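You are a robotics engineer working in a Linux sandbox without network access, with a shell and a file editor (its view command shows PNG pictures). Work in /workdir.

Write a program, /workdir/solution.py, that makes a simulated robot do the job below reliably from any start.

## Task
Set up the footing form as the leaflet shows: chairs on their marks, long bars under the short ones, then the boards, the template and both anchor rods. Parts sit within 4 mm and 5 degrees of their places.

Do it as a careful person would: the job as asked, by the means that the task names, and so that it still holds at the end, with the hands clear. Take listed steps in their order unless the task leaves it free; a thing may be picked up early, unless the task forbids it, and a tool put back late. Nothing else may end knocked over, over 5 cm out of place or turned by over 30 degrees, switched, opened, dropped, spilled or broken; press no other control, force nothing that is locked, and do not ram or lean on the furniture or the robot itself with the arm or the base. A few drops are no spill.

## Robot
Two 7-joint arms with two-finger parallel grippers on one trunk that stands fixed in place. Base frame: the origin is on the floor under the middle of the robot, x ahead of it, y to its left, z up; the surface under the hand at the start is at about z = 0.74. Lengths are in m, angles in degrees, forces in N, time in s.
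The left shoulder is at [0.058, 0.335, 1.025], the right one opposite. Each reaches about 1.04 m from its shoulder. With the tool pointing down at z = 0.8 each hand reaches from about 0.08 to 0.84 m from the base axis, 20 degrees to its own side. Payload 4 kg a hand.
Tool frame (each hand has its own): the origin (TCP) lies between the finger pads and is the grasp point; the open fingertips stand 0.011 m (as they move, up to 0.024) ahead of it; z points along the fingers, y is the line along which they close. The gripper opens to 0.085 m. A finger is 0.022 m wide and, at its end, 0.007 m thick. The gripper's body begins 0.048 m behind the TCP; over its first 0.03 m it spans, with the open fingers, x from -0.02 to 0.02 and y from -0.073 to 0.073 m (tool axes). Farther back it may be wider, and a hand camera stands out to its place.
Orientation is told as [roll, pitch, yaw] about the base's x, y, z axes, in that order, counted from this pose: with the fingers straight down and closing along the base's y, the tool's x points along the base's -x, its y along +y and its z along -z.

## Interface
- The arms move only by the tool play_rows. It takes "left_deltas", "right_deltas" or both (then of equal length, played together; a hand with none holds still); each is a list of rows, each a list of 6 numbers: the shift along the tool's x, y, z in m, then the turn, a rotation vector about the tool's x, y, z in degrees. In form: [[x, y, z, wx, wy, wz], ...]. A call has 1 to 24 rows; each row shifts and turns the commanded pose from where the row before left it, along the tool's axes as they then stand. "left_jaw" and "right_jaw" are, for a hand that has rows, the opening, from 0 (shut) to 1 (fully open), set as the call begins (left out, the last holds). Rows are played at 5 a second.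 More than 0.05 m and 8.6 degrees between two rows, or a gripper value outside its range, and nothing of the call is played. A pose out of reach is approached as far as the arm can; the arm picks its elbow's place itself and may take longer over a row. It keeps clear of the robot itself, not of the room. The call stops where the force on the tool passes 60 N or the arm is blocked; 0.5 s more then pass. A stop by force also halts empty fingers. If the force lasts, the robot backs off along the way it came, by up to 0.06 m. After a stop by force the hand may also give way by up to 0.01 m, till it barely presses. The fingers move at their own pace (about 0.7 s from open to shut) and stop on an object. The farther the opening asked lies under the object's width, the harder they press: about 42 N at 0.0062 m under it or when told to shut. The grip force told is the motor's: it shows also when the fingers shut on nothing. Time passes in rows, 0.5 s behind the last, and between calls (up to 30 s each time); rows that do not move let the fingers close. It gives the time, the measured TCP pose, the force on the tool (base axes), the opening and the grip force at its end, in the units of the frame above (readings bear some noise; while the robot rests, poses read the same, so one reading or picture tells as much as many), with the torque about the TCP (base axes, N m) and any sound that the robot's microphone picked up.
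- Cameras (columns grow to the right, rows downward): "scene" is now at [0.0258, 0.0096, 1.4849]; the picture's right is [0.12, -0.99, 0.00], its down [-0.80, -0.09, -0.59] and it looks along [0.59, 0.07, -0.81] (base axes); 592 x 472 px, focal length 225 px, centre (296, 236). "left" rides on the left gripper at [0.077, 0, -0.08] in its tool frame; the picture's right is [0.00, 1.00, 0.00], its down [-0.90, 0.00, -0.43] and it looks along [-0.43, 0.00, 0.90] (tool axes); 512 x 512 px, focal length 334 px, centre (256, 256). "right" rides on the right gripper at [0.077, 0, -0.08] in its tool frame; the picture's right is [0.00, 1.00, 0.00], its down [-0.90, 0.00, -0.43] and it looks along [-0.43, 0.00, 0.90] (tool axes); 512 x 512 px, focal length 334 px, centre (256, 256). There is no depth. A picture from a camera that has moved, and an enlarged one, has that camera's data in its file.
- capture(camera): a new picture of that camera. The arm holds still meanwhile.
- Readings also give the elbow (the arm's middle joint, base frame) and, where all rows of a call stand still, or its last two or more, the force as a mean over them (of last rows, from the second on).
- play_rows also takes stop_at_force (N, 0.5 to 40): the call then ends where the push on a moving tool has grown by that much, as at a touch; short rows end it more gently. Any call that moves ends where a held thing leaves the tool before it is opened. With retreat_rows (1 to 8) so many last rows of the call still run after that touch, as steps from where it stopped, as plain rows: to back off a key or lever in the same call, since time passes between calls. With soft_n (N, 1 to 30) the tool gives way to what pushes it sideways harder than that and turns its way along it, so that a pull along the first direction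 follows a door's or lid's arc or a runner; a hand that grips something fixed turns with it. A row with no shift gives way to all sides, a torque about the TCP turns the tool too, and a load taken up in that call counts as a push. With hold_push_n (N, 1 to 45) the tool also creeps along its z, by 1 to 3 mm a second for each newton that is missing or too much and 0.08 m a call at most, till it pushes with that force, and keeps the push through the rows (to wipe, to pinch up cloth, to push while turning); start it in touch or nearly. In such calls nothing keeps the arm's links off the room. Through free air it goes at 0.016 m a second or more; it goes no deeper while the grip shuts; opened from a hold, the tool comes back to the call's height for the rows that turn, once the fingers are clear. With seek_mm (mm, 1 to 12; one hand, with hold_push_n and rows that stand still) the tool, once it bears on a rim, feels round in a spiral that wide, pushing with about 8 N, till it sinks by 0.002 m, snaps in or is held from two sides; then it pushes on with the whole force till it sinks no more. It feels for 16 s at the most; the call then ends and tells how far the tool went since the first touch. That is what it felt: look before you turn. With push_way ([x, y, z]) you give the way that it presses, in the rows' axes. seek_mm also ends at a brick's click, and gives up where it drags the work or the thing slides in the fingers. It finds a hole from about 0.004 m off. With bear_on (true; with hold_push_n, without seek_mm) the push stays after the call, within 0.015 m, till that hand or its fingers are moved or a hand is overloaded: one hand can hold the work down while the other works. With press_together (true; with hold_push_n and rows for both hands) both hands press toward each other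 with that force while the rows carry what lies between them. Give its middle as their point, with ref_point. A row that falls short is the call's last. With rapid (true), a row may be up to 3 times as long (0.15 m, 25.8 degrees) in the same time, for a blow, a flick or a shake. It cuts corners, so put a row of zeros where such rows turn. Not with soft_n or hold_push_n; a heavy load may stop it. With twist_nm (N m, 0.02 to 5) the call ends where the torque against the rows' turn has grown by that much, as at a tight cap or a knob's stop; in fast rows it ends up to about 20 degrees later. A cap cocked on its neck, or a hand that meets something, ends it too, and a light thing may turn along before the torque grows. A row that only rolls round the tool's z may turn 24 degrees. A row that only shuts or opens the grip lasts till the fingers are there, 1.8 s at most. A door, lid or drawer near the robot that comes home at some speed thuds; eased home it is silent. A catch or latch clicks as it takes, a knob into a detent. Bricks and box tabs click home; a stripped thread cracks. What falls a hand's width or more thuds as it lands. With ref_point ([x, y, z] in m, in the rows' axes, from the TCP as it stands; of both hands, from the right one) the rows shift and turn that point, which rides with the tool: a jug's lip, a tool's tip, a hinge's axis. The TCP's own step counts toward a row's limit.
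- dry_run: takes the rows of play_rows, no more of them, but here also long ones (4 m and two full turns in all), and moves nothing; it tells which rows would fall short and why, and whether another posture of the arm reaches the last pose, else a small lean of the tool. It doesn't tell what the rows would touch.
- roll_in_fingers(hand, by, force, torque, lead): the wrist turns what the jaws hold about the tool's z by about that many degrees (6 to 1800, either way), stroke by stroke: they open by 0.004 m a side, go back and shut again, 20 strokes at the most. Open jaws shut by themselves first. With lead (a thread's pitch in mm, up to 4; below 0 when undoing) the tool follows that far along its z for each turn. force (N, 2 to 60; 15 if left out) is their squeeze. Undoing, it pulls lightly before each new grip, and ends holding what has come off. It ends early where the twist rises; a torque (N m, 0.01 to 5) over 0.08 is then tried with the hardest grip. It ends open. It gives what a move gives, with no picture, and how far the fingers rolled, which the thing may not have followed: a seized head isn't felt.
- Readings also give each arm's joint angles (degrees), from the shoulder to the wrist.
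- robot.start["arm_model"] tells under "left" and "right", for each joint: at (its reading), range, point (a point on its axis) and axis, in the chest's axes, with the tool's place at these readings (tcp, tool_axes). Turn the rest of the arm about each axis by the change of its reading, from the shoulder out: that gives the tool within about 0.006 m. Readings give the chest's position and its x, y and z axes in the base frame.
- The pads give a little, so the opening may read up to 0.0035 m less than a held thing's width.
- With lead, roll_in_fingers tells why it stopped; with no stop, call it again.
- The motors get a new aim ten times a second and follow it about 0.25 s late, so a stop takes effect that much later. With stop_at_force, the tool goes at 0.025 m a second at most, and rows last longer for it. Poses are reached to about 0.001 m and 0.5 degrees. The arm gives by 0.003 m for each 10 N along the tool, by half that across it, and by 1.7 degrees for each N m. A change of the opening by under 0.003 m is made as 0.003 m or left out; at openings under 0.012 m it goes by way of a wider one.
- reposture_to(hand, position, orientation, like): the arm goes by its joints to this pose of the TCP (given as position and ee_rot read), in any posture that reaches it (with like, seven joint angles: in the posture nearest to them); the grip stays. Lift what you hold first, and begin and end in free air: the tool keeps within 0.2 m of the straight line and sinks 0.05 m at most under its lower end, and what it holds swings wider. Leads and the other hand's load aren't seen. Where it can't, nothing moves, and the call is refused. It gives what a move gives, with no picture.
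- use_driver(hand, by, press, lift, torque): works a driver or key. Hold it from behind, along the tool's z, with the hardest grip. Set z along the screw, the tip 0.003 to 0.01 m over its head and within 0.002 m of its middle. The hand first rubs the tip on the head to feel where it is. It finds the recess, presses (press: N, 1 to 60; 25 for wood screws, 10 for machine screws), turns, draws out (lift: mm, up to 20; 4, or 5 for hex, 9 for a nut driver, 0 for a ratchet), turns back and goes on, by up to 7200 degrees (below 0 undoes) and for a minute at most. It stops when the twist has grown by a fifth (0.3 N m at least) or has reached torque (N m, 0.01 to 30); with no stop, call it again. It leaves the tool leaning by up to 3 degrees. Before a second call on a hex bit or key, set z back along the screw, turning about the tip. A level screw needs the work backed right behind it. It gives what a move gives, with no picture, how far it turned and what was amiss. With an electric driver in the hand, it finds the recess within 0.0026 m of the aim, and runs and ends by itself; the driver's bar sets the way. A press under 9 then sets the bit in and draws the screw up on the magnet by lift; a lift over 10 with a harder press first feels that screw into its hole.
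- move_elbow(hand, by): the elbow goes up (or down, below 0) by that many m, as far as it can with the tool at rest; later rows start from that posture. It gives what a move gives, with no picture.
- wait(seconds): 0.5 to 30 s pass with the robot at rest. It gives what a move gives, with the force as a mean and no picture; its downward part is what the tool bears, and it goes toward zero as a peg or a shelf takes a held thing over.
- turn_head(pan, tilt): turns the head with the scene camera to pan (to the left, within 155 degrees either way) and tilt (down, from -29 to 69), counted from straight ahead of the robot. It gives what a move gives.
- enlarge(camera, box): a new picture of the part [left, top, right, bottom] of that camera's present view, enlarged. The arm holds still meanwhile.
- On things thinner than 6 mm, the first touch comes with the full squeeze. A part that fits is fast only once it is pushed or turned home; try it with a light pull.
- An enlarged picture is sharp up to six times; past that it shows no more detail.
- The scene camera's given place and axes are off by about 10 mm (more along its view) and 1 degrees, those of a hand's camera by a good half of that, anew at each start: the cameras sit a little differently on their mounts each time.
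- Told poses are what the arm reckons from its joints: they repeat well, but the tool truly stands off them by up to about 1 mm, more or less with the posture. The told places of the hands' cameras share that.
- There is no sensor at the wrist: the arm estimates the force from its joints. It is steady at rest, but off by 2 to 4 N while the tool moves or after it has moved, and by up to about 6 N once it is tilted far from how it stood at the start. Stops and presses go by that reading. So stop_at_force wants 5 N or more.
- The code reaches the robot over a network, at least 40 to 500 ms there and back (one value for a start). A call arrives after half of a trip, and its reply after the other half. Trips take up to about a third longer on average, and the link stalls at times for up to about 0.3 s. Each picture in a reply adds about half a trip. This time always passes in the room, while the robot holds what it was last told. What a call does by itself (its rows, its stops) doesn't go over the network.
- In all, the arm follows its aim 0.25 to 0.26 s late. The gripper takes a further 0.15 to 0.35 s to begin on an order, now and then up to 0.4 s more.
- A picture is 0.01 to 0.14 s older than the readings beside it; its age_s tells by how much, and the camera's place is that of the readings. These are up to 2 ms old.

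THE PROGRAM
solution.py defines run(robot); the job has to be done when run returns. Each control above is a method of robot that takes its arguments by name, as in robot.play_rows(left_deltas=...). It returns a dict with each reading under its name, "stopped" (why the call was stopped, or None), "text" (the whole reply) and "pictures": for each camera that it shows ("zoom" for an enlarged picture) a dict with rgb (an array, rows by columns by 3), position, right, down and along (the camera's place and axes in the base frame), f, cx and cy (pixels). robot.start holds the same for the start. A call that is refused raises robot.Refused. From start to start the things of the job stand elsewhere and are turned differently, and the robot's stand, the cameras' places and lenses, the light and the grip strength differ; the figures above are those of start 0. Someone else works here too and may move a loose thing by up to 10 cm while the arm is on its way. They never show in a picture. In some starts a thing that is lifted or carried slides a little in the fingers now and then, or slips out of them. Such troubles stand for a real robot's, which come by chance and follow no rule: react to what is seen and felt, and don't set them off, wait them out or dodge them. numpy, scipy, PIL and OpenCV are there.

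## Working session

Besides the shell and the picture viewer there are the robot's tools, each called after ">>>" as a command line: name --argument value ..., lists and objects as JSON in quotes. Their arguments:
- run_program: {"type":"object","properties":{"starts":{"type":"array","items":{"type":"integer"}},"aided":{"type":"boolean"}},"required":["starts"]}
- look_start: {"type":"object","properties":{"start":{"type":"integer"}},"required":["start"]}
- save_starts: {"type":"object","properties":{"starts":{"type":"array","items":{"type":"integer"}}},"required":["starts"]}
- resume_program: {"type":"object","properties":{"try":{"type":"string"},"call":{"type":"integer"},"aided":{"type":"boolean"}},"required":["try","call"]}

Start 0 reads:
time: 0.0
left_position: [0.4992, 0.2152, 0.9806]
left_ee_rot: [0.0, 0.0, 0.0]
left_force: [0.0, 0.0, 0.0]
left_moment: [0.0, 0.0, 0.0]
left_opening: 0.0851
left_grip_force: 0.1
left_joint angles: [-19.6, 33.5, -55.7, 88.6, 28.4, 73.1, 139.9]
left_elbow: [0.2721, 0.414, 1.3787]
right_position: [0.4817, -0.2512, 1.0146]
right_ee_rot: [0.0, 0.0, 0.0]
right_force: [0.0, 0.0, 0.0]
right_moment: [0.0, 0.0, 0.0]
right_opening: 0.0851
right_grip_force: 0.0
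right_joint angles: [-25.1, 27.1, -53.9, 89.2, 22.3, 75.2, 148.4]
right_elbow: [0.226, -0.416, 1.402]
chest position: [0.0002, -0.0001, 1.0247]
chest axes: [[1.0, 0.0, 0.0], [0.0, 1.0, 0.0], [0.0, 0.0, 1.0]]
head pan, tilt: [6.7, 53.7]
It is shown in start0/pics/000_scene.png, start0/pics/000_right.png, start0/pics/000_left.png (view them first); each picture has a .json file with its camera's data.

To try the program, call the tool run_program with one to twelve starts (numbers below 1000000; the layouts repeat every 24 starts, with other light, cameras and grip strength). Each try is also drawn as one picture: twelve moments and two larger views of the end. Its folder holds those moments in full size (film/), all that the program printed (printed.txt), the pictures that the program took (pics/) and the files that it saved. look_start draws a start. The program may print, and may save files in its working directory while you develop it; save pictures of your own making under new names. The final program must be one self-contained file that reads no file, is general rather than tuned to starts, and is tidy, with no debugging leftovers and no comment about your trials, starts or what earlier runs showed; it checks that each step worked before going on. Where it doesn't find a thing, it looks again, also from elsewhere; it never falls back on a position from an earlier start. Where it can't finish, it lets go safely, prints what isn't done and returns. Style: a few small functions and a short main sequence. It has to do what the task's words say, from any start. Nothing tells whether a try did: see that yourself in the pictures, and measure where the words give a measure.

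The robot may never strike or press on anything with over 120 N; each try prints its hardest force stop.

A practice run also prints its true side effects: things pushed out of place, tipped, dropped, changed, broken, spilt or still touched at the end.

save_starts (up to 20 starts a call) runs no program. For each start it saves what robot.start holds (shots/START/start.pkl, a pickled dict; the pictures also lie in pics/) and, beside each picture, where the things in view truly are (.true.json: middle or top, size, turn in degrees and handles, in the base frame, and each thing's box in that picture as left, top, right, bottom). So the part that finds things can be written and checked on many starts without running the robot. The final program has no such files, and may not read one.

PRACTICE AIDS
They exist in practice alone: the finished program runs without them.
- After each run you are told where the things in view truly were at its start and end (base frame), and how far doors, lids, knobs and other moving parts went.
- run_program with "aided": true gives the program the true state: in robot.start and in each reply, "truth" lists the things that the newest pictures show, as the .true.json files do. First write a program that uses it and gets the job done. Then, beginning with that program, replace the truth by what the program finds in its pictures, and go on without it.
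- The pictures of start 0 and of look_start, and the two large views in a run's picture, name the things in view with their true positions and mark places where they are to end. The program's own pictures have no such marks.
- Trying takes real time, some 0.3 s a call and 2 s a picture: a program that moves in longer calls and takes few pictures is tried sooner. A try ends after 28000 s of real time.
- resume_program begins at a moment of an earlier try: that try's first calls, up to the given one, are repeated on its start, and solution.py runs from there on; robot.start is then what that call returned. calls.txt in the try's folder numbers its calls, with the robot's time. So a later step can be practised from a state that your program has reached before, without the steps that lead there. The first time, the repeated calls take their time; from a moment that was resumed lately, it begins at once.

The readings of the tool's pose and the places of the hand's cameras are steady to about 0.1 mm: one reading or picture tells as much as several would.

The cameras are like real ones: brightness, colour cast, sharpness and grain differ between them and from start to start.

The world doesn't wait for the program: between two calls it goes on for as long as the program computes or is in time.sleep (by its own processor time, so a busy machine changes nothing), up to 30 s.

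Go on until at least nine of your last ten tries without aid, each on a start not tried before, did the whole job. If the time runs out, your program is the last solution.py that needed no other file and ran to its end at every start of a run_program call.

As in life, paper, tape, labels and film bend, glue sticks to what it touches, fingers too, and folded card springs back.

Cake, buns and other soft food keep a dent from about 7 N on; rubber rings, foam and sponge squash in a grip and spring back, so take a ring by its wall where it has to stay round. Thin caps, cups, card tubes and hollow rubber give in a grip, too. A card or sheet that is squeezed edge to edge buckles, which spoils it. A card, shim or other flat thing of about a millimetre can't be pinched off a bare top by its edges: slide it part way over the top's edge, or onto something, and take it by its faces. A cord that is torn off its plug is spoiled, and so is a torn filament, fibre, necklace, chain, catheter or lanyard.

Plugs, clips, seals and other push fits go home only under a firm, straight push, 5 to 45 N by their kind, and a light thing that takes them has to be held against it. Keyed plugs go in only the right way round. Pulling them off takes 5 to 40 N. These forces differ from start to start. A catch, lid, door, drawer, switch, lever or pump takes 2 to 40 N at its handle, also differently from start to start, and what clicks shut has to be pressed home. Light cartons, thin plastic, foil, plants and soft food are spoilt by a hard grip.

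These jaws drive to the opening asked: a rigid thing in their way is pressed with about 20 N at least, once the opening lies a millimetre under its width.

```bash
cd /workdir; ls -laR . | head -50; cat start0/pics/*.json; nproc; free -g; python3 -c "import cv2, numpy, scipy; print(cv2.__version__, numpy.__version__, scipy.__version__)"
```

```text
.:
total 16
drwxr-xr-x  4 agent agent 4096 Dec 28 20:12 .
drwxr-xr-x 22 root  root  4096 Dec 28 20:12 ..
drwxr-xr-x  2 agent agent 4096 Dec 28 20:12 pics
drwxr-xr-x  3 agent agent 4096 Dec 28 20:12 start0

./pics:
total 8
drwxr-xr-x 2 agent agent 4096 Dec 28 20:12 .
drwxr-xr-x 4 agent agent 4096 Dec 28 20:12 ..

./start0:
total 12
drwxr-xr-x 3 agent agent 4096 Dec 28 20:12 .
drwxr-xr-x 4 agent agent 4096 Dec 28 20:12 ..
drwxr-xr-x 2 agent agent 4096 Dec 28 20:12 pics

./start0/pics:
total 1156
drwxr-xr-x 2 agent agent   4096 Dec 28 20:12 .
drwxr-xr-x 3 agent agent   4096 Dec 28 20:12 ..
-rw-r--r-- 1 agent agent    195 Jan  1  1970 000_left.json
-rw-r--r-- 1 agent agent 369156 Jan  1  1970 000_left.png
-rw-r--r-- 1 agent agent    196 Jan  1  1970 000_right.json
-rw-r--r-- 1 agent agent 370609 Jan  1  1970 000_right.png
-rw-r--r-- 1 agent agent    196 Jan  1  1970 000_scene.json
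-rw-r--r-- 1 agent agent 417244 Jan  1  1970 000_scene.png
{"position": [0.4234, 0.2137, 1.0612], "right": [-0.0007, 1.0, 0.0008], "down": [0.9028, 0.0003, 0.4301], "along": [0.4301, 0.0011, -0.9028], "f": 334.1, "cx": 256.0, "cy": 256.0, "age_s": 0.035}{"position": [0.4048, -0.2512, 1.0943], "right": [-0.0006, 1.0, 0.0008], "down": [0.9029, 0.0002, 0.4298], "along": [0.4298, 0.0009, -0.9029], "f": 334.1, "cx": 256.0, "cy": 256.0, "age_s": 0.024}{"position": [0.0258, 0.0096, 1.4849], "right": [0.1166, -0.9932, 0.0], "down": [-0.8007, -0.094, -0.5916], "along": [0.5876, 0.069, -0.8062], "f": 224.6, "cx": 296.0, "cy": 236.0, "age_s": 0.027}2
               total        used        free      shared  buff/cache   available
Mem:               3           0           3           0           0           3
Swap:              0           0           0
4.12.0 2.3.5 1.16.1
```

View /workdir/start0/pics/000_scene.png

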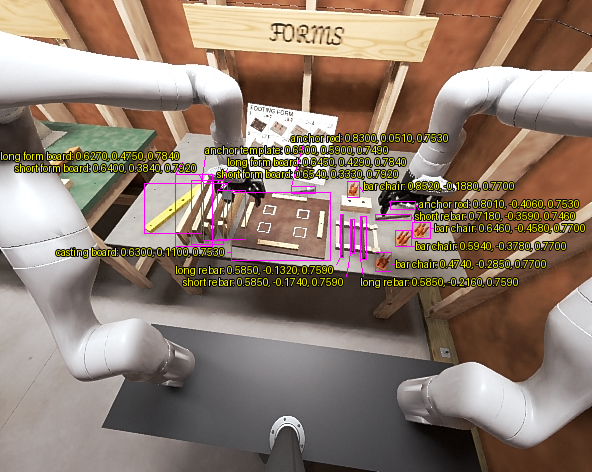

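View /workdir/start0/pics/000_left.png

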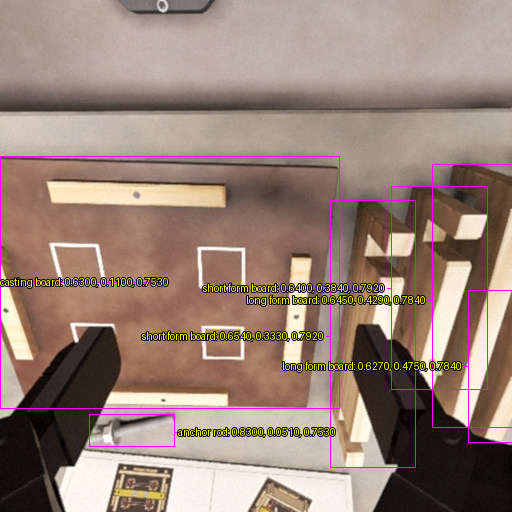

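View /workdir/start0/pics/000_right.png

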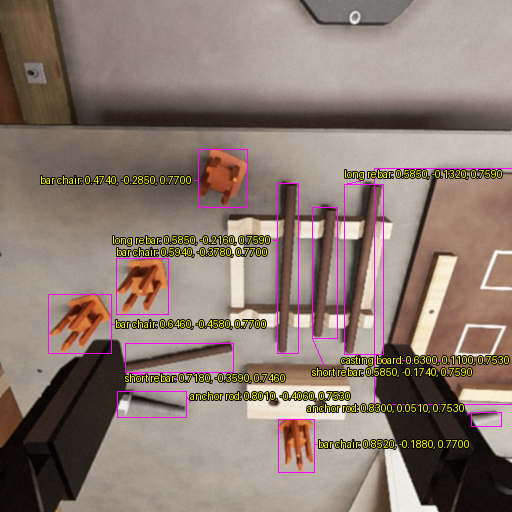

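>>> save_starts --starts '[0,1,2,3,4,5,6,7,8,9,10,11,12,13,14,15,16,17,18,19]'

```text
shots/0: start.pkl, pics/000_scene.true.json, pics/000_right.true.json, pics/000_left.true.json
shots/1: start.pkl, pics/000_scene.true.json, pics/000_right.true.json, pics/000_left.true.json
shots/2: start.pkl, pics/000_scene.true.json, pics/000_right.true.json, pics/000_left.true.json
shots/3: start.pkl, pics/000_scene.true.json, pics/000_right.true.json, pics/000_left.true.json
shots/4: start.pkl, pics/000_scene.true.json, pics/000_right.true.json, pics/000_left.true.json
shots/5: start.pkl, pics/000_scene.true.json, pics/000_right.true.json, pics/000_left.true.json
shots/6: start.pkl, pics/000_scene.true.json, pics/000_right.true.json, pics/000_left.true.json
shots/7: start.pkl, pics/000_scene.true.json, pics/000_right.true.json, pics/000_left.true.json
shots/8: start.pkl, pics/000_scene.true.json, pics/000_right.true.json, pics/000_left.true.json
shots/9: start.pkl, pics/000_scene.true.json, pics/000_right.true.json, pics/000_left.true.json
shots/10: start.pkl, pics/000_scene.true.json, pics/000_right.true.json, pics/000_left.true.json
shots/11: start.pkl, pics/000_scene.true.json, pics/000_right.true.json, pics/000_left.true.json
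shots/12: start.pkl, pics/000_scene.true.json, pics/000_right.true.json, pics/000_left.true.json
shots/13: start.pkl, pics/000_scene.true.json, pics/000_right.true.json, pics/000_left.true.json
shots/14: start.pkl, pics/000_scene.true.json, pics/000_right.true.json, pics/000_left.true.json
shots/15: start.pkl, pics/000_scene.true.json, pics/000_right.true.json, pics/000_left.true.json
shots/16: start.pkl, pics/000_scene.true.json, pics/000_right.true.json, pics/000_left.true.json
shots/17: start.pkl, pics/000_scene.true.json, pics/000_right.true.json, pics/000_left.true.json
shots/18: start.pkl, pics/000_scene.true.json, pics/000_right.true.json, pics/000_left.true.json
shots/19: start.pkl, pics/000_scene.true.json, pics/000_right.true.json, pics/000_left.true.json
```

>>> look_start --start 1

```text
time: 0.0
left_position: [0.5186, 0.1605, 0.9848]
left_ee_rot: [0.0, -0.1, -0.1]
left_force: [0.0, 0.0, 0.0]
left_moment: [0.0, 0.0, 0.0]
left_opening: 0.0852
left_grip_force: 0.2
left_joint angles: [-8.1, 35.6, -49.3, 81.1, 27.1, 75.5, 137.5]
left_elbow: [0.297, 0.3711, 1.3699]
right_position: [0.4916, -0.2319, 1.0579]
right_ee_rot: [0.0, -0.1, -0.1]
right_force: [0.0, 0.0, 0.0]
right_moment: [0.0, 0.0, 0.0]
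right_opening: 0.0852
right_grip_force: 0.0
right_joint angles: [-26.4, 32.2, -67.4, 80.5, 29.6, 86.3, 140.5]
right_elbow: [0.252, -0.436, 1.3837]
chest position: [0.0, 0.0, 1.0247]
chest axes: [[1.0, -0.0002, 0.0], [0.0002, 1.0, 0.0], [0.0, 0.0, 1.0]]
head pan, tilt: [0.2, 54.2]
pictures: runs/002_start1/pics/000_scene.png, runs/002_start1/pics/000_right.png, runs/002_start1/pics/000_left.png
```

```bash
cd /workdir; ls shots/0 shots/0/pics; python3 - <<'E'
import json,pickle
d=json.load(open('shots/0/pics/000_scene.true.json'))
print(json.dumps(d)[:8000])
s=pickle.load(open('shots/0/start.pkl','rb'))
for k,v in s.items():
    if k!='pictures': print(k,':',v)
for k,v in s['pictures'].items(): print(k,{a:(b if a!='rgb' else b.shape) for a,b in v.items()})
E
```

```text
shots/0:
pics
start.pkl

shots/0/pics:
000_left.json
000_left.png
000_left.true.json
000_right.json
000_right.png
000_right.true.json
000_scene.json
000_scene.png
000_scene.true.json
{"time_s": 0.0, "things": [{"name": "casting board", "centre": [0.63, 0.11, 0.753], "size": [0.37, 0.315, 0.026], "yaw": -92.0, "tilt": 0, "foot_top_z": [0.74, 0.766], "box": [231, 192, 330, 260]}, {"name": "bar chair", "centre": [0.474, -0.285, 0.77], "size": [0.04, 0.04, 0.06], "yaw": -23.0, "tilt": 0, "foot_top_z": [0.74, 0.8], "box": [375, 252, 391, 271]}, {"name": "bar chair", "centre": [0.594, -0.378, 0.77], "size": [0.04, 0.04, 0.06], "yaw": -84.0, "tilt": 0, "foot_top_z": [0.74, 0.8], "box": [395, 230, 411, 246]}, {"name": "bar chair", "centre": [0.646, -0.458, 0.77], "size": [0.04, 0.04, 0.06], "yaw": 108.0, "tilt": 0, "foot_top_z": [0.74, 0.8], "box": [412, 222, 430, 238]}, {"name": "bar chair", "centre": [0.852, -0.188, 0.77], "size": [0.04, 0.04, 0.06], "yaw": 54.0, "tilt": 0, "foot_top_z": [0.74, 0.8], "box": [347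, 181, 359, 197]}, {"name": "long rebar", "centre": [0.585, -0.132, 0.759], "size": [0.21, 0.013, 0.013], "yaw": 0.0, "tilt": 3, "foot_top_z": [0.753, 0.766], "box": [340, 214, 343, 257]}, {"name": "long rebar", "centre": [0.585, -0.216, 0.759], "size": [0.21, 0.013, 0.013], "yaw": 0.0, "tilt": 3, "foot_top_z": [0.753, 0.766], "box": [360, 216, 366, 259]}, {"name": "short rebar", "centre": [0.585, -0.174, 0.759], "size": [0.16, 0.013, 0.013], "yaw": 0.0, "tilt": 3, "foot_top_z": [0.753, 0.766], "box": [350, 219, 354, 253]}, {"name": "short rebar", "centre": [0.718, -0.359, 0.746], "size": [0.16, 0.013, 0.013], "yaw": 105.0, "tilt": 0, "foot_top_z": [0.74, 0.753], "box": [375, 214, 411, 220]}, {"name": "short form board", "centre": [0.654, 0.333, 0.792], "size": [0.282, 0.019, 0.105], "yaw": -1.0, "tilt": 0, "foot_top_z": [0.74, 0.845], "box": [217, 190, 245, 239]}, {"name": "short form board", "centre": [0.64, 0.384, 0.792], "size": [0.282, 0.019, 0.105], "yaw": -1.0, "tilt": 0, "foot_top_z": [0.74, 0.845], "box": [203, 183, 227, 240]}, {"name": "long form board", "centre": [0.645, 0.429, 0.784], "size": [0.333, 0.019, 0.089], "yaw": 3.0, "tilt": 0, "foot_top_z": [0.74, 0.829], "box": [191, 180, 223, 244]}, {"name": "long form board", "centre": [0.627, 0.475, 0.784], "size": [0.333, 0.019, 0.089], "yaw": 0.0, "tilt": 0, "foot_top_z": [0.74, 0.829], "box": [175, 174, 212, 246]}, {"name": "anchor template", "centre": [0.65, 0.59, 0.749], "size": [0.316, 0.038, 0.019], "yaw": 156.0, "tilt": 0, "foot_top_z": [0.74, 0.759], "box": [144, 183, 201, 233]}, {"name": "anchor rod", "centre": [0.83, 0.051, 0.753], "size": [0.032, 0.032, 0.115], "yaw": 9.0, "tilt": 83, "foot_top_z": [0.727, 0.778], "box": [291, 186, 315, 193]}, {"name": "anchor rod", "centre": [0.801, -0.406, 0.753],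 "size": [0.032, 0.032, 0.115], "yaw": -20.0, "tilt": 83, "foot_top_z": [0.729, 0.778], "box": [390, 201, 415, 209]}]}
stopped : None
text : time: 0.0
left_position: [0.4992, 0.2152, 0.9806]
left_ee_rot: [0.0, 0.0, 0.0]
left_force: [0.0, 0.0, 0.0]
left_moment: [0.0, 0.0, 0.0]
left_opening: 0.0851
left_grip_force: 0.1
left_joint angles: [-19.6, 33.5, -55.7, 88.6, 28.4, 73.1, 139.9]
left_elbow: [0.2721, 0.414, 1.3787]
right_position: [0.4817, -0.2512, 1.0146]
right_ee_rot: [0.0, 0.0, 0.0]
right_force: [0.0, 0.0, 0.0]
right_moment: [0.0, 0.0, 0.0]
right_opening: 0.0851
right_grip_force: 0.0
right_joint angles: [-25.1, 27.1, -53.9, 89.2, 22.3, 75.2, 148.4]
right_elbow: [0.226, -0.416, 1.402]
chest position: [0.0002, -0.0001, 1.0247]
chest axes: [[1.0, 0.0, 0.0], [0.0, 1.0, 0.0], [0.0, 0.0, 1.0]]
head pan, tilt: [6.7, 53.7]
time : 0.0
left_position : [0.4992, 0.2152, 0.9806]
left_ee_rot : [0.0, 0.0, 0.0]
left_force : [0.0, 0.0, 0.0]
left_moment : [0.0, 0.0, 0.0]
left_opening : 0.0851
left_grip_force : 0.1
left_joint angles : [-19.6, 33.5, -55.7, 88.6, 28.4, 73.1, 139.9]
left_elbow : [0.2721, 0.414, 1.3787]
right_position : [0.4817, -0.2512, 1.0146]
right_ee_rot : [0.0, 0.0, 0.0]
right_force : [0.0, 0.0, 0.0]
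right_moment : [0.0, 0.0, 0.0]
right_opening : 0.0851
right_grip_force : 0.0
right_joint angles : [-25.1, 27.1, -53.9, 89.2, 22.3, 75.2, 148.4]
right_elbow : [0.226, -0.416, 1.402]
chest position : [0.0002, -0.0001, 1.0247]
chest axes : [[1.0, 0.0, 0.0], [0.0, 1.0, 0.0], [0.0, 0.0, 1.0]]
head pan, tilt : [6.7, 53.7]
arm_model : {'left': {'at': [-19.57, 33.48, -55.69, 88.59, 28.43, 73.12, 139.91], 'range': [[-175.0, 175.0], [-126.0, 126.0], [-175.0, 175.0], [2.0, 145.0], [-175.0, 175.0], [-117.0, 117.0], [-175.0, 175.0]], 'point': [[0.06, 0.33, -0.1284], [0.0582, 0.3351, 0.0], [0.1654, 0.38, 0.1755], [0.2718, 0.414, 0.3538], [0.4215, 0.2807, 0.2962], [0.499, 0.2153, 0.2655], [0.4989, 0.2152, 0.098]], 'axis': [[0.0, 0.0, -1.0], [-0.335, 0.9422, 0.0], [0.5198, 0.1848, 0.8341], [0.4603, 0.7619, -0.4557], [0.7322, -0.6161, -0.2903], [0.6438, 0.7652, -0.0001], [0.0, -0.0001, -1.0]], 'slides': [False, False, False, False, False, False, False], 'tcp': [0.4989, 0.2151, -0.044], 'tool_axes': [[-1.0, -0.0002, 0.0], [-0.0002, 1.0, -0.0001], [0.0, -0.0001, -1.0]]}, 'right': {'at': [-25.09, 27.05, -53.95, 89.18, 22.32, 75.25, 148.39], 'range': [[-175.0, 175.0], [-126.0, 126.0], [-175.0, 175.0], [2.0, 145.0], [-175.0, 175.0], [-117.0, 117.0], [-175.0, 175.0]], 'point': [[0.06, -0.33, -0.1284], [0.0577, -0.3349, 0.0], [0.1417, -0.3812, 0.1874], [0.2258, -0.4165, 0.3771], [0.3948, -0.3054, 0.3263], [0.4819, -0.2515, 0.2993], [0.4817, -0.2514, 0.1318]], 'axis': [[0.0, 0.0, 1.0], [0.4241, 0.9056, 0.0], [-0.4119, 0.1929, -0.8906], [-0.4025, 0.8383, 0.3677], [-0.8233, -0.5071, 0.255], [-0.5243, 0.8515, 0.0005], [0.0005, -0.0003, 1.0]], 'slides': [False, False, False, False, False, False, False], 'tcp': [0.4817, -0.2513, -0.0102], 'tool_axes': [[-1.0, -0.0002, 0.0005], [-0.0002, 1.0, 0.0003],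 [-0.0005, 0.0003, -1.0]]}}
scene {'position': array([0.0258, 0.0096, 1.4849]), 'right': array([ 0.1166, -0.9932,  0.    ]), 'down': array([-0.8007, -0.094 , -0.5916]), 'along': array([ 0.5876,  0.069 , -0.8062]), 'f': 224.6, 'cx': 296.0, 'cy': 236.0, 'age_s': 0.027, 'rgb': (472, 592, 3)}
right {'position': array([ 0.4048, -0.2512,  1.0943]), 'right': array([-6.e-04,  1.e+00,  8.e-04]), 'down': array([9.029e-01, 2.000e-04, 4.298e-01]), 'along': array([ 4.298e-01,  9.000e-04, -9.029e-01]), 'f': 334.1, 'cx': 256.0, 'cy': 256.0, 'age_s': 0.024, 'rgb': (512, 512, 3)}
left {'position': array([0.4234, 0.2137, 1.0612]), 'right': array([-7.e-04,  1.e+00,  8.e-04]), 'down': array([9.028e-01, 3.000e-04, 4.301e-01]), 'along': array([ 0.4301,  0.0011, -0.9028]), 'f': 334.1, 'cx': 256.0, 'cy': 256.0, 'age_s': 0.035, 'rgb': (512, 512, 3)}
```

View /workdir/runs/002_start1/pics/000_scene.png

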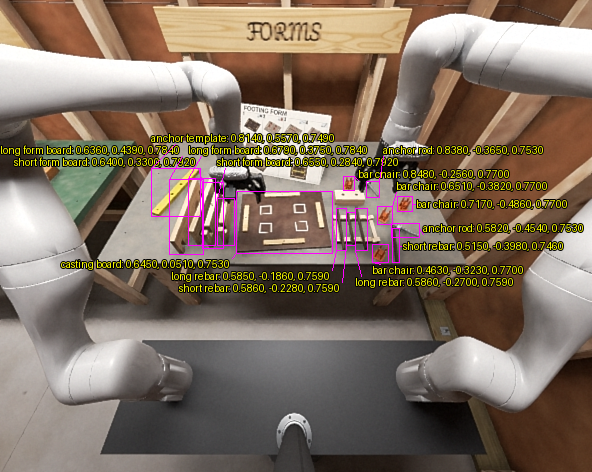

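>>> save_starts --starts '[20,21,22,23]'

```text
shots/20: start.pkl, pics/000_scene.true.json, pics/000_right.true.json, pics/000_left.true.json
shots/21: start.pkl, pics/000_scene.true.json, pics/000_right.true.json, pics/000_left.true.json
shots/22: start.pkl, pics/000_scene.true.json, pics/000_right.true.json, pics/000_left.true.json
shots/23: start.pkl, pics/000_scene.true.json, pics/000_right.true.json, pics/000_left.true.json
```

```bash
cd /workdir; python3 - <<'E'
import json,pickle
import numpy as np
from PIL import Image
ims=[]
for i in range(20):
    T={}
    d=json.load(open(f'shots/{i}/pics/000_scene.true.json'))
    s=pickle.load(open(f'shots/{i}/start.pkl','rb'))
    print('==',i, s['left_position'], s['right_position'], s['chest position'], s['head pan, tilt'])
    print('; '.join(f"{t['name'].replace('form board','FB').replace('anchor ','').replace('rebar','RB').replace('bar chair','ch')} {t['centre'][0]:.2f},{t['centre'][1]:.2f},{t['centre'][2]:.3f} y{t['yaw']:.0f}"+(f" t{t['tilt']}" if t['tilt'] else '') for t in d['things']))
    ims.append(np.array(Image.fromarray(s['pictures']['scene']['rgb'][90:300,110:480]).resize((555,315),Image.LANCZOS)))
g=np.vstack([np.hstack(ims[r*3:r*3+3]) for r in range(4)])
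Image.fromarray(g).save('pics/grid.png')
E
```

```text
== 0 [0.4992, 0.2152, 0.9806] [0.4817, -0.2512, 1.0146] [0.0002, -0.0001, 1.0247] [6.7, 53.7]
casting board 0.63,0.11,0.753 y-92; ch 0.47,-0.28,0.770 y-23; ch 0.59,-0.38,0.770 y-84; ch 0.65,-0.46,0.770 y108; ch 0.85,-0.19,0.770 y54; long RB 0.58,-0.13,0.759 y0 t3; long RB 0.58,-0.22,0.759 y0 t3; short RB 0.58,-0.17,0.759 y0 t3; short RB 0.72,-0.36,0.746 y105; short FB 0.65,0.33,0.792 y-1; short FB 0.64,0.38,0.792 y-1; long FB 0.65,0.43,0.784 y3; long FB 0.63,0.47,0.784 y0; template 0.65,0.59,0.749 y156; rod 0.83,0.05,0.753 y9 t83; rod 0.80,-0.41,0.753 y-20 t83
== 1 [0.5186, 0.1605, 0.9848] [0.4916, -0.2319, 1.0579] [0.0, 0.0, 1.0247] [0.2, 54.2]
casting board 0.65,0.05,0.753 y-86; ch 0.65,-0.38,0.770 y-42; ch 0.46,-0.32,0.770 y54; ch 0.72,-0.49,0.770 y-93; ch 0.85,-0.26,0.770 y97; long RB 0.58,-0.19,0.759 y1 t3; long RB 0.59,-0.27,0.759 y1 t3; short RB 0.59,-0.23,0.759 y1 t3; short RB 0.52,-0.40,0.746 y-10; short FB 0.66,0.28,0.792 y4; short FB 0.64,0.33,0.792 y0; long FB 0.68,0.38,0.784 y-2; long FB 0.64,0.44,0.784 y1; template 0.81,0.56,0.749 y162; rod 0.84,-0.36,0.753 y118 t83; rod 0.58,-0.45,0.753 y151 t83
== 2 [0.538, 0.0779, 1.0362] [0.4664, -0.28, 1.0675] [-0.0002, 0.0001, 1.0248] [-4.4, 49.6]
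casting board 0.66,-0.03,0.753 y2; ch 0.65,-0.48,0.770 y173; ch 0.60,-0.59,0.770 y-134; ch 0.58,-0.52,0.770 y90; ch 0.85,-0.47,0.770 y103; long RB 0.57,-0.27,0.759 y-10 t3; long RB 0.56,-0.35,0.759 y-10 t3; short RB 0.57,-0.31,0.759 y-10 t3; short RB 0.55,-0.39,0.759 y-10 t3; short FB 0.70,0.16,0.792 y0; short FB 0.68,0.23,0.792 y-1; long FB 0.69,0.28,0.784 y1; long FB 0.64,0.32,0.784 y0; template 0.69,0.43,0.749 y21; rod 0.88,-0.39,0.753 y157 t83; rod 0.81,-0.55,0.753 y66 t83
== 3 [0.5297, 0.1228, 1.0261] [0.4682, -0.2757, 1.043] [0.0, 0.0001, 1.0248] [-2.0, 49.6]
casting board 0.64,-0.04,0.753 y-87; ch 0.82,-0.54,0.770 y-112; ch 0.86,-0.34,0.770 y24; ch 0.48,-0.51,0.770 y-110; ch 0.66,-0.51,0.770 y-27; long RB 0.61,-0.28,0.759 y-1 t3; long RB 0.45,-0.24,0.746 y-90; short RB 0.61,-0.32,0.759 y-1 t3; short RB 0.92,-0.52,0.746 y-115; short FB 0.68,0.18,0.792 y2; short FB 0.74,0.23,0.792 y-3; long FB 0.75,0.28,0.784 y0; long FB 0.63,0.32,0.784 y-1; template 0.69,0.49,0.749 y7; rod 0.55,-0.52,0.753 y-117 t83; rod 0.68,-0.43,0.753 y139 t83
== 4 [0.5075, 0.194, 1.0391] [0.4552, -0.2976, 1.0389] [0.0001, -0.0001, 1.0248] [1.8, 51.5]
casting board 0.61,0.02,0.753 y-90; ch 0.58,-0.43,0.770 y-85; ch 0.46,-0.39,0.770 y134; ch 0.51,-0.47,0.770 y128; ch 0.75,-0.51,0.770 y44; long RB 0.61,-0.22,0.759 y-4 t3; long RB 0.60,-0.31,0.759 y-4 t3; short RB 0.60,-0.27,0.759 y-4 t3; short RB 0.60,-0.35,0.759 y-4 t3; short FB 0.65,0.24,0.792 y2; short FB 0.64,0.28,0.792 y0; long FB 0.76,0.33,0.784 y2; long FB 0.63,0.38,0.784 y0; template 0.67,0.48,0.749 y16; rod 0.87,-0.35,0.753 y-66 t83; rod 0.84,-0.43,0.753 y4 t83
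== 5 [0.4454, 0.114, 1.0436] [0.4778, -0.259, 0.9987] [0.0, -0.0001, 1.0249] [2.2, 42.6]
casting board 0.61,-0.01,0.753 y-88; ch 0.50,-0.50,0.770 y-148; ch 0.75,-0.53,0.770 y-137; ch 0.63,-0.51,0.770 y-46; ch 0.76,-0.43,0.770 y-84; long RB 0.55,-0.25,0.759 y2 t3; long RB 0.56,-0.33,0.759 y2 t3; short RB 0.56,-0.29,0.759 y2 t3; short RB 0.56,-0.38,0.759 y2 t3; short FB 0.59,0.24,0.792 y1; short FB 0.64,0.28,0.792 y0; long FB 0.67,0.33,0.784 y5; long FB 0.75,0.41,0.784 y6; template 0.68,0.56,0.749 y170; rod 0.68,-0.42,0.753 y-156 t83; rod 0.56,-0.45,0.753 y135 t83
== 6 [0.4827, 0.2495, 0.9946] [0.4946, -0.2264, 1.0219] [-0.0001, -0.0001, 1.0247] [-2.0, 48.8]
casting board 0.62,0.11,0.753 y-88; ch 0.55,-0.39,0.770 y159; ch 0.47,-0.25,0.770 y-169; ch 0.93,-0.23,0.770 y-91; ch 0.65,-0.36,0.770 y48; long RB 0.61,-0.15,0.759 y-9 t3; long RB 0.71,-0.45,0.746 y-163; short RB 0.60,-0.19,0.759 y-9 t3; short RB 0.59,-0.28,0.759 y-9 t8; short FB 0.64,0.33,0.792 y0; short FB 0.61,0.38,0.792 y1; long FB 0.63,0.44,0.784 y-1; long FB 0.64,0.48,0.784 y0; template 0.78,0.61,0.749 y32; rod 0.82,-0.21,0.753 y-179 t83; rod 0.70,-0.27,0.753 y165 t83
== 7 [0.4996, 0.2137, 1.0096] [0.5038, -0.2039, 1.0507] [0.0, 0.0002, 1.0249] [6.4, 50.5]
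casting board 0.64,0.10,0.753 y-90; ch 0.69,-0.13,0.770 y83; ch 0.75,-0.41,0.770 y-110; ch 0.76,-0.33,0.770 y-94; ch 0.87,-0.26,0.770 y-98; long RB 0.44,-0.18,0.746 y-87; long RB 0.58,-0.22,0.759 y3 t3; short RB 0.58,-0.18,0.759 y3 t3; short RB 0.58,-0.27,0.759 y3 t3; short FB 0.64,0.32,0.792 y-5; short FB 0.71,0.39,0.792 y1; long FB 0.67,0.43,0.784 y-1; long FB 0.64,0.49,0.784 y-3; template 0.67,0.57,0.749 y-11; rod 0.66,-0.40,0.753 y35 t83; rod 0.60,-0.42,0.753 y112 t83
== 8 [0.4888, 0.2373, 1.0242] [0.4371, -0.1432, 1.0558] [-0.0, -0.0001, 1.0248] [5.3, 58.4]
casting board 0.68,0.10,0.753 y-86; ch 0.51,-0.38,0.770 y-18; ch 0.71,-0.30,0.770 y-164; ch 0.69,-0.41,0.770 y-3; ch 0.87,-0.19,0.770 y-88; long RB 0.60,-0.14,0.759 y-5 t3; long RB 0.59,-0.22,0.759 y-5 t3; short RB 0.59,-0.18,0.759 y-5 t3; short RB 0.58,-0.26,0.759 y-5 t3; short FB 0.62,0.34,0.792 y-1; short FB 0.64,0.38,0.792 y0; long FB 0.66,0.43,0.784 y-4; long FB 0.64,0.48,0.784 y0; template 0.69,0.57,0.749 y-175; rod 0.83,-0.28,0.753 y117 t83; rod 0.60,-0.41,0.753 y56 t83
== 9 [0.5426, 0.0373, 1.0818] [0.4946, -0.3852, 0.9985] [-0.0001, 0.0001, 1.0248] [-5.1, 50.1]
casting board 0.61,-0.08,0.753 y-89; ch 0.75,-0.52,0.770 y-59; ch 0.59,-0.53,0.770 y-81; ch 0.66,-0.63,0.770 y-56; ch 0.67,-0.56,0.770 y119; long RB 0.56,-0.33,0.759 y8 t3; long RB 0.57,-0.41,0.759 y8 t3; short RB 0.57,-0.37,0.759 y8 t3; short RB 0.58,-0.45,0.759 y8 t3; short FB 0.64,0.14,0.792 y-2; short FB 0.64,0.18,0.792 y0; long FB 0.70,0.22,0.784 y-3; long FB 0.65,0.30,0.784 y-3; template 0.72,0.45,0.749 y19; rod 0.83,-0.18,0.753 y15 t83; rod 0.51,-0.60,0.753 y18 t83
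== 10 [0.5028, 0.2063, 1.0245] [0.499, -0.2163, 1.022] [-0.0001, 0.0, 1.0248] [-2.8, 50.1]
casting board 0.68,-0.00,0.753 y-89; ch 0.71,-0.57,0.770 y159; ch 0.60,-0.46,0.770 y-118; ch 0.70,-0.47,0.770 y-115; ch 0.77,-0.49,0.770 y-54; long RB 0.60,-0.25,0.759 y-1 t3; long RB 0.60,-0.34,0.759 y-1 t3; short RB 0.60,-0.29,0.759 y-1 t3; short RB 0.86,-0.45,0.746 y57; short FB 0.70,0.24,0.792 y-2; short FB 0.69,0.28,0.792 y0; long FB 0.71,0.32,0.784 y0; long FB 0.69,0.38,0.784 y2; template 0.70,0.46,0.749 y5; rod 0.77,-0.41,0.753 y64 t83; rod 0.88,-0.13,0.753 y-7 t83
== 11 [0.4207, 0.1866, 1.0725] [0.4911, -0.234, 1.0695] [0.0002, -0.0, 1.0248] [3.3, 57.9]
casting board 0.64,0.11,0.753 y-93; ch 0.52,-0.36,0.770 y-87; ch 0.68,-0.41,0.770 y-178; ch 0.64,-0.35,0.770 y-36; ch 0.85,-0.30,0.770 y173; long RB 0.57,-0.13,0.759 y4 t3; long RB 0.46,-0.32,0.746 y-85; short RB 0.58,-0.17,0.759 y4 t3; short RB 0.58,-0.25,0.759 y4 t3; short FB 0.62,0.33,0.792 y1; short FB 0.64,0.38,0.792 y2; long FB 0.66,0.43,0.784 y-3; long FB 0.64,0.48,0.784 y0; template 0.67,0.55,0.749 y7; rod 0.55,-0.42,0.753 y171 t83; rod 0.74,-0.36,0.753 y10 t83
== 12 [0.4343, 0.1516, 1.0805] [0.5538, -0.2939, 0.9863] [-0.0, -0.0001, 1.0249] [2.2, 52.4]
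casting board 0.62,0.11,0.753 y-89; ch 0.46,-0.32,0.770 y-75; ch 0.48,-0.40,0.770 y-16; ch 0.70,-0.43,0.770 y78; ch 0.70,-0.34,0.770 y162; long RB 0.58,-0.13,0.759 y10 t3; long RB 0.59,-0.22,0.759 y10 t3; short RB 0.87,-0.15,0.746 y58; short RB 0.60,-0.26,0.759 y10 t3; short FB 0.64,0.34,0.792 y0; short FB 0.65,0.39,0.792 y5; long FB 0.73,0.44,0.784 y0; long FB 0.65,0.48,0.784 y2; template 0.78,0.56,0.749 y-177; rod 0.64,-0.45,0.754 y-51 t85; rod 0.56,-0.39,0.753 y71 t83
== 13 [0.5127, 0.1803, 1.0387] [0.4858, -0.2447, 1.0696] [-0.0002, 0.0001, 1.0249] [6.8, 51.6]
casting board 0.63,0.04,0.753 y-89; ch 0.47,-0.36,0.770 y62; ch 0.75,-0.35,0.770 y68; ch 0.47,-0.43,0.770 y-180; ch 0.89,-0.32,0.770 y-31; long RB 0.58,-0.18,0.759 y0 t3; long RB 0.58,-0.27,0.759 y0 t3; short RB 0.66,-0.47,0.746 y-149; short RB 0.58,-0.31,0.759 y0 t3; short FB 0.65,0.28,0.792 y-8; short FB 0.64,0.33,0.792 y0; long FB 0.68,0.37,0.784 y-2; long FB 0.73,0.43,0.784 y-1; template 0.66,0.57,0.749 y25; rod 0.53,-0.37,0.755 y-41 t89; rod 0.83,0.01,0.753 y175 t83
== 14 [0.5299, 0.1228, 0.99] [0.5337, -0.3294, 1.0106] [0.0001, 0.0001, 1.0248] [-8.5, 50.9]
casting board 0.69,-0.02,0.753 y180; ch 0.71,-0.55,0.770 y102; ch 0.65,-0.48,0.770 y-97; ch 0.83,-0.46,0.770 y1; ch 0.67,-0.61,0.770 y98; long RB 0.60,-0.27,0.759 y8 t3; long RB 0.61,-0.35,0.759 y8 t3; short RB 0.61,-0.31,0.759 y8 t3; short RB 0.54,-0.54,0.746 y-45; short FB 0.73,0.17,0.792 y1; short FB 0.71,0.23,0.792 y3; long FB 0.68,0.28,0.784 y0; long FB 0.71,0.33,0.784 y-3; template 0.71,0.42,0.749 y11; rod 0.74,-0.40,0.753 y-178 t83; rod 0.89,-0.35,0.753 y146 t83
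== 15 [0.4142, 0.1996, 1.0823] [0.5102, -0.187, 1.0495] [-0.0, -0.0, 1.025] [0.1, 50.5]
casting board 0.67,0.10,0.753 y-86; ch 0.64,-0.34,0.770 y-27; ch 0.55,-0.36,0.770 y87; ch 0.64,-0.45,0.770 y-146; ch 0.75,-0.35,0.770 y79; long RB 0.46,-0.21,0.746 y-88; long RB 0.69,-0.40,0.746 y93; short RB 0.57,-0.18,0.759 y-3 t3; short RB 0.56,-0.27,0.759 y-3 t3; short FB 0.65,0.34,0.792 y-2; short FB 0.64,0.38,0.792 y0; long FB 0.74,0.43,0.784 y2; long FB 0.70,0.48,0.784 y4; template 0.69,0.66,0.749 y37; rod 0.81,-0.25,0.753 y91 t83; rod 0.82,-0.20,0.753 y57 t83
== 16 [0.446, 0.1116, 1.0438] [0.2935, -0.5877, 1.0742] [0.0001, 0.0, 1.0247] [6.6, 53.0]
casting board 0.64,0.05,0.753 y-86; ch 0.76,-0.48,0.770 y-164; ch 0.91,-0.41,0.770 y17; ch 0.55,-0.43,0.770 y-166; ch 0.63,-0.47,0.770 y148; long RB 0.57,-0.19,0.759 y-7 t3; long RB 0.56,-0.27,0.759 y-7 t3; short RB 0.68,-0.39,0.746 y-10; short RB 0.55,-0.31,0.759 y-7 t3; short FB 0.63,0.29,0.792 y-3; short FB 0.63,0.33,0.792 y-1; long FB 0.76,0.38,0.784 y2; long FB 0.64,0.43,0.784 y0; template 0.68,0.59,0.749 y34; rod 0.82,-0.39,0.753 y-116 t83; rod 0.83,-0.45,0.753 y96 t83
== 17 [0.4899, 0.2352, 1.0246] [0.4967, -0.2207, 1.0658] [0.0001, -0.0001, 1.0248] [5.9, 43.7]
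casting board 0.66,0.10,0.753 y-91; ch 0.85,-0.34,0.770 y-17; ch 0.48,-0.37,0.770 y-95; ch 0.65,-0.34,0.770 y-13; ch 0.73,-0.38,0.770 y134; long RB 0.58,-0.13,0.759 y0 t3; long RB 0.58,-0.22,0.759 y0 t3; short RB 0.58,-0.17,0.759 y0 t3; short RB 0.62,-0.44,0.746 y6; short FB 0.68,0.33,0.792 y7; short FB 0.64,0.38,0.792 y0; long FB 0.62,0.43,0.784 y2; long FB 0.62,0.49,0.784 y-1; template 0.64,0.59,0.749 y-7; rod 0.83,-0.24,0.753 y-174 t83; rod 0.76,-0.28,0.753 y91 t83
== 18 [0.5358, 0.0918, 0.9958] [0.4797, -0.2554, 0.9979] [-0.0, -0.0001, 1.0248] [1.4, 53.4]
casting board 0.64,-0.04,0.753 y-95; ch 0.73,-0.51,0.770 y-36; ch 0.54,-0.53,0.770 y-166; ch 0.93,-0.37,0.770 y147; ch 0.83,-0.35,0.770 y-84; long RB 0.59,-0.29,0.759 y1 t3; long RB 0.59,-0.37,0.759 y1 t3; short RB 0.59,-0.33,0.759 y1 t3; short RB 0.47,-0.52,0.746 y91; short FB 0.63,0.19,0.792 y-2; short FB 0.62,0.24,0.792 y1; long FB 0.67,0.29,0.784 y0; long FB 0.64,0.33,0.784 y0; template 0.68,0.44,0.749 y172; rod 0.64,-0.53,0.753 y98 t83; rod 0.70,-0.58,0.753 y-123 t83
== 19 [0.4801, 0.2547, 1.066] [0.4376, -0.1425, 1.0508] [0.0001, -0.0001, 1.0249] [6.4, 52.3]
casting board 0.65,0.10,0.753 y-91; ch 0.50,-0.45,0.770 y-141; ch 0.70,-0.45,0.770 y-172; ch 0.77,-0.32,0.770 y-117; ch 0.92,-0.30,0.770 y152; long RB 0.57,-0.16,0.759 y5 t3; long RB 0.58,-0.24,0.759 y5 t3; short RB 0.57,-0.20,0.759 y5 t3; short RB 0.58,-0.28,0.759 y5 t3; short FB 0.65,0.33,0.792 y1; short FB 0.66,0.37,0.792 y0; long FB 0.66,0.43,0.784 y-4; long FB 0.64,0.48,0.784 y0; template 0.76,0.59,0.749 y156; rod 0.86,-0.15,0.753 y-76 t83; rod 0.63,-0.44,0.753 y-127 t83
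```

View /workdir/pics/grid.png

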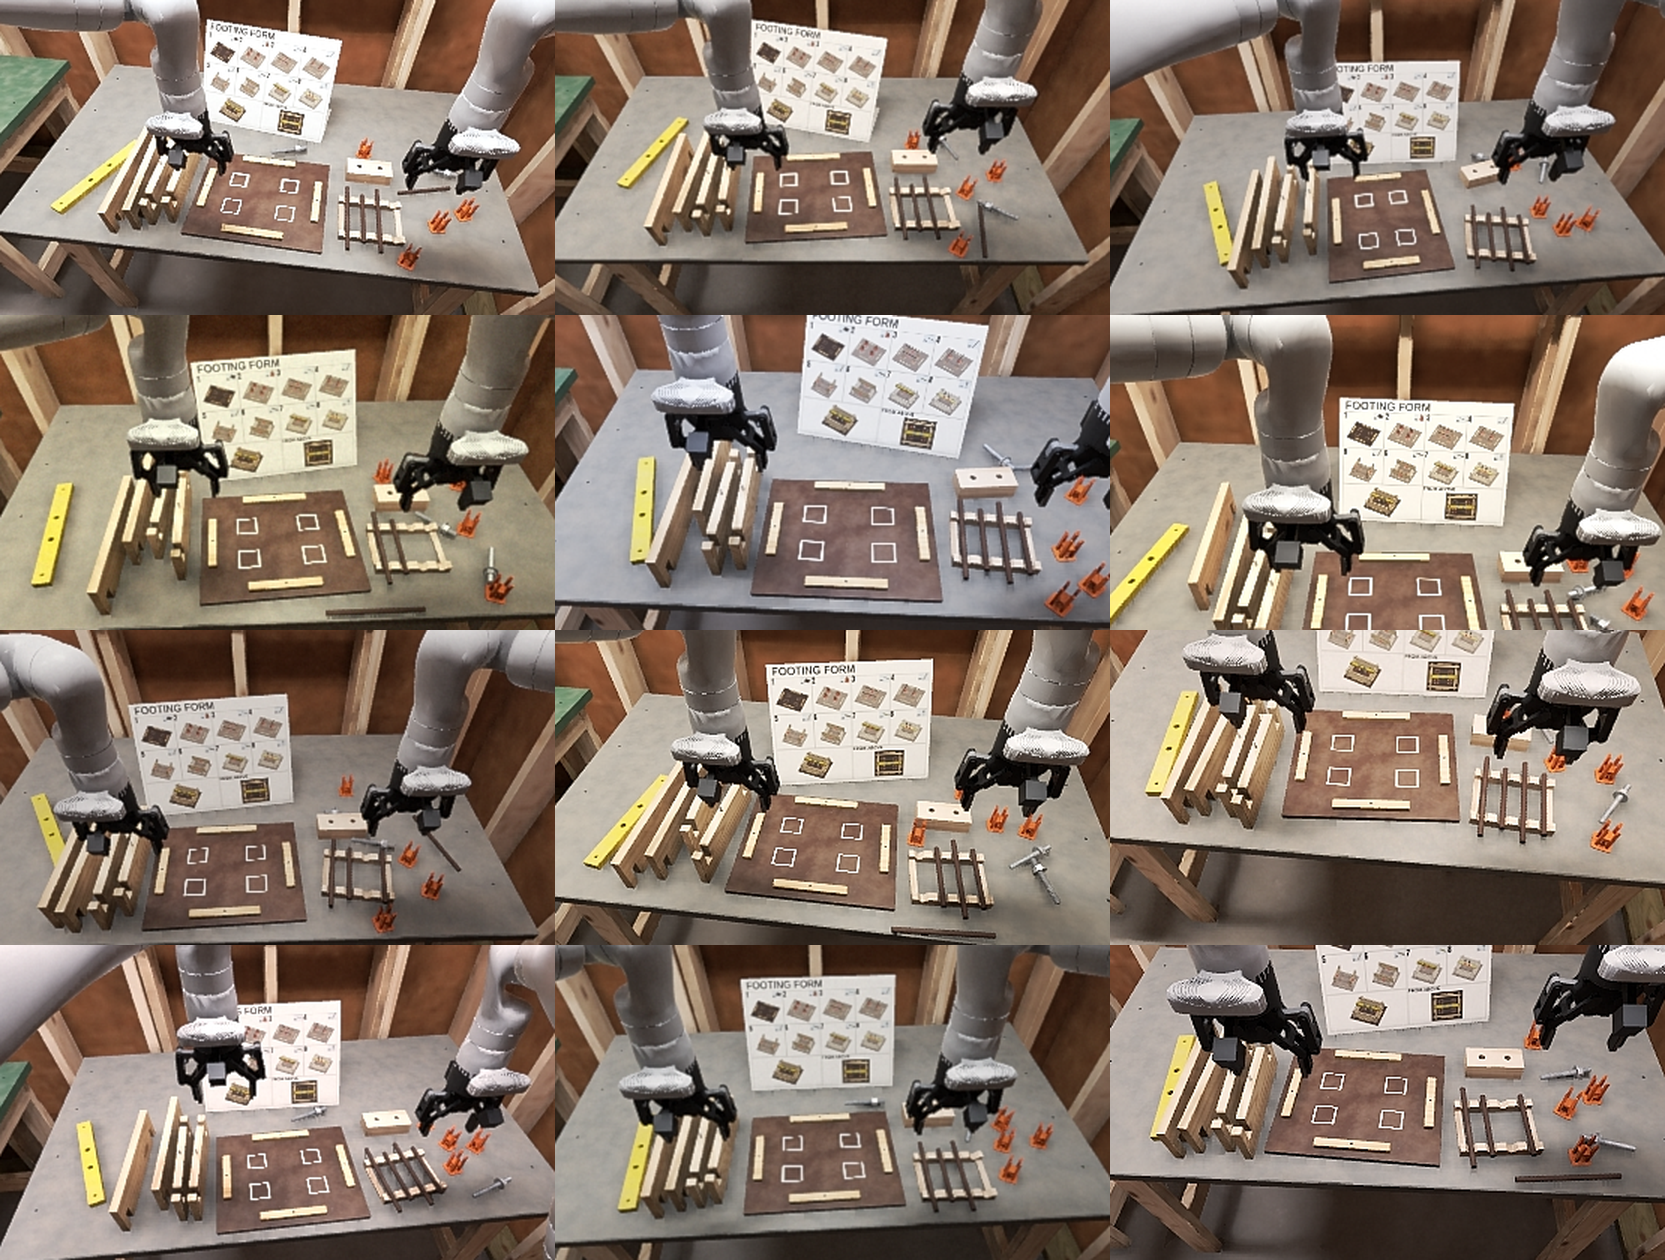

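```bash
cd /workdir; mkdir -p dev; cat > dev/base.py <<'E'
import numpy as np, cv2, pickle, json
from scipy.spatial.transform import Rotation as Rot
R0 = np.diag([-1., 1., -1.])
def rot_of(rpy): return Rot.from_euler('xyz', rpy, degrees=True).as_matrix() @ R0
def rpy_of(R): return Rot.from_matrix(R @ R0.T).as_euler('xyz', degrees=True)
class Rig:
    def __init__(s, robot):
        s.r = robot; s.last = robot.start; s.n = 0
    def pose(s, h):
        return np.array(s.last[h + '_position']), rot_of(s.last[h + '_ee_rot'])
    def rows(s, h, p1, R1, step=0.045, ang=8.0):
        p0, Ra = s.pose(h)
        rv = Rot.from_matrix(Ra.T @ R1).as_rotvec()
        n = int(max(1, np.ceil(np.linalg.norm(p1 - p0) / step), np.ceil(np.degrees(np.linalg.norm(rv)) / ang)))
        out = []
        for i in range(n):
            Ri = Ra @ Rot.from_rotvec(rv * i / n).as_matrix()
            out.append([*(Ri.T @ (p1 - p0) / n), *np.degrees(rv / n)])
        return [[float(x) for x in r] for r in out]
    def go(s, h, p, rpy, jaw=None, step=0.045, **kw):
        R = rot_of(rpy) if np.ndim(rpy) == 1 else rpy
        rows = s.rows(h, np.array(p, float), R, step)
        for i in range(0, len(rows), 24):
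            a = {h + '_deltas': rows[i:i + 24]}
            if jaw is not None: a[h + '_jaw'] = jaw
            s.last = s.r.play_rows(**a, **kw)
            if s.last['stopped']: print('STOP', s.last['stopped']); break
        print(h, 'go', np.round(p, 4), '->', s.last[h + '_position'], s.last[h + '_ee_rot'], s.last[h + '_force'], s.last[h+'_opening'], s.last[h + '_joint angles'], 't', s.last['time'], list(s.last.get('pictures', {})))
        return s.last
    def snap(s, cam, name=None, box=None):
        r = s.r.capture(camera=cam) if box is None else s.r.enlarge(camera=cam, box=box)
        pic = r['pictures'][cam if box is None else 'zoom']
        s.n += 1
        name = name or f'p{s.n}'
        pickle.dump((pic, r.get('truth')), open(f'{name}.pkl', 'wb'))
        cv2.imwrite(f'{name}.png', pic['rgb'][..., ::-1])
        return pic
E
cat dev/base.py > solution.py; cat >> solution.py <<'E'
def run(robot):
    g = Rig(robot)
    print(json.dumps(robot.start.get('truth'))[:600])
    r = g.go('left', [0.45, 0.45, 1.1], [0,0,0])
    print(r['text']); print(r.keys())
    g.snap('scene','leaf_s',[240,95,345,185])
    g.snap('scene','boards_s',[140,160,260,260])
    g.snap('scene','right_s',[320,170,440,280])
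    g.go('right', [0.80, 0.08, 0.98], [0,-40,0])
    g.snap('right','leaf0')
    for i,b in enumerate([[0,0,256,256],[256,0,512,256],[0,256,256,512],[256,256,512,512]]):
        g.snap('right',f'leaf{i+1}',b)
    r=robot.capture(camera='right'); print(r['text'], r.keys())
E
```

```text
(no output)
```

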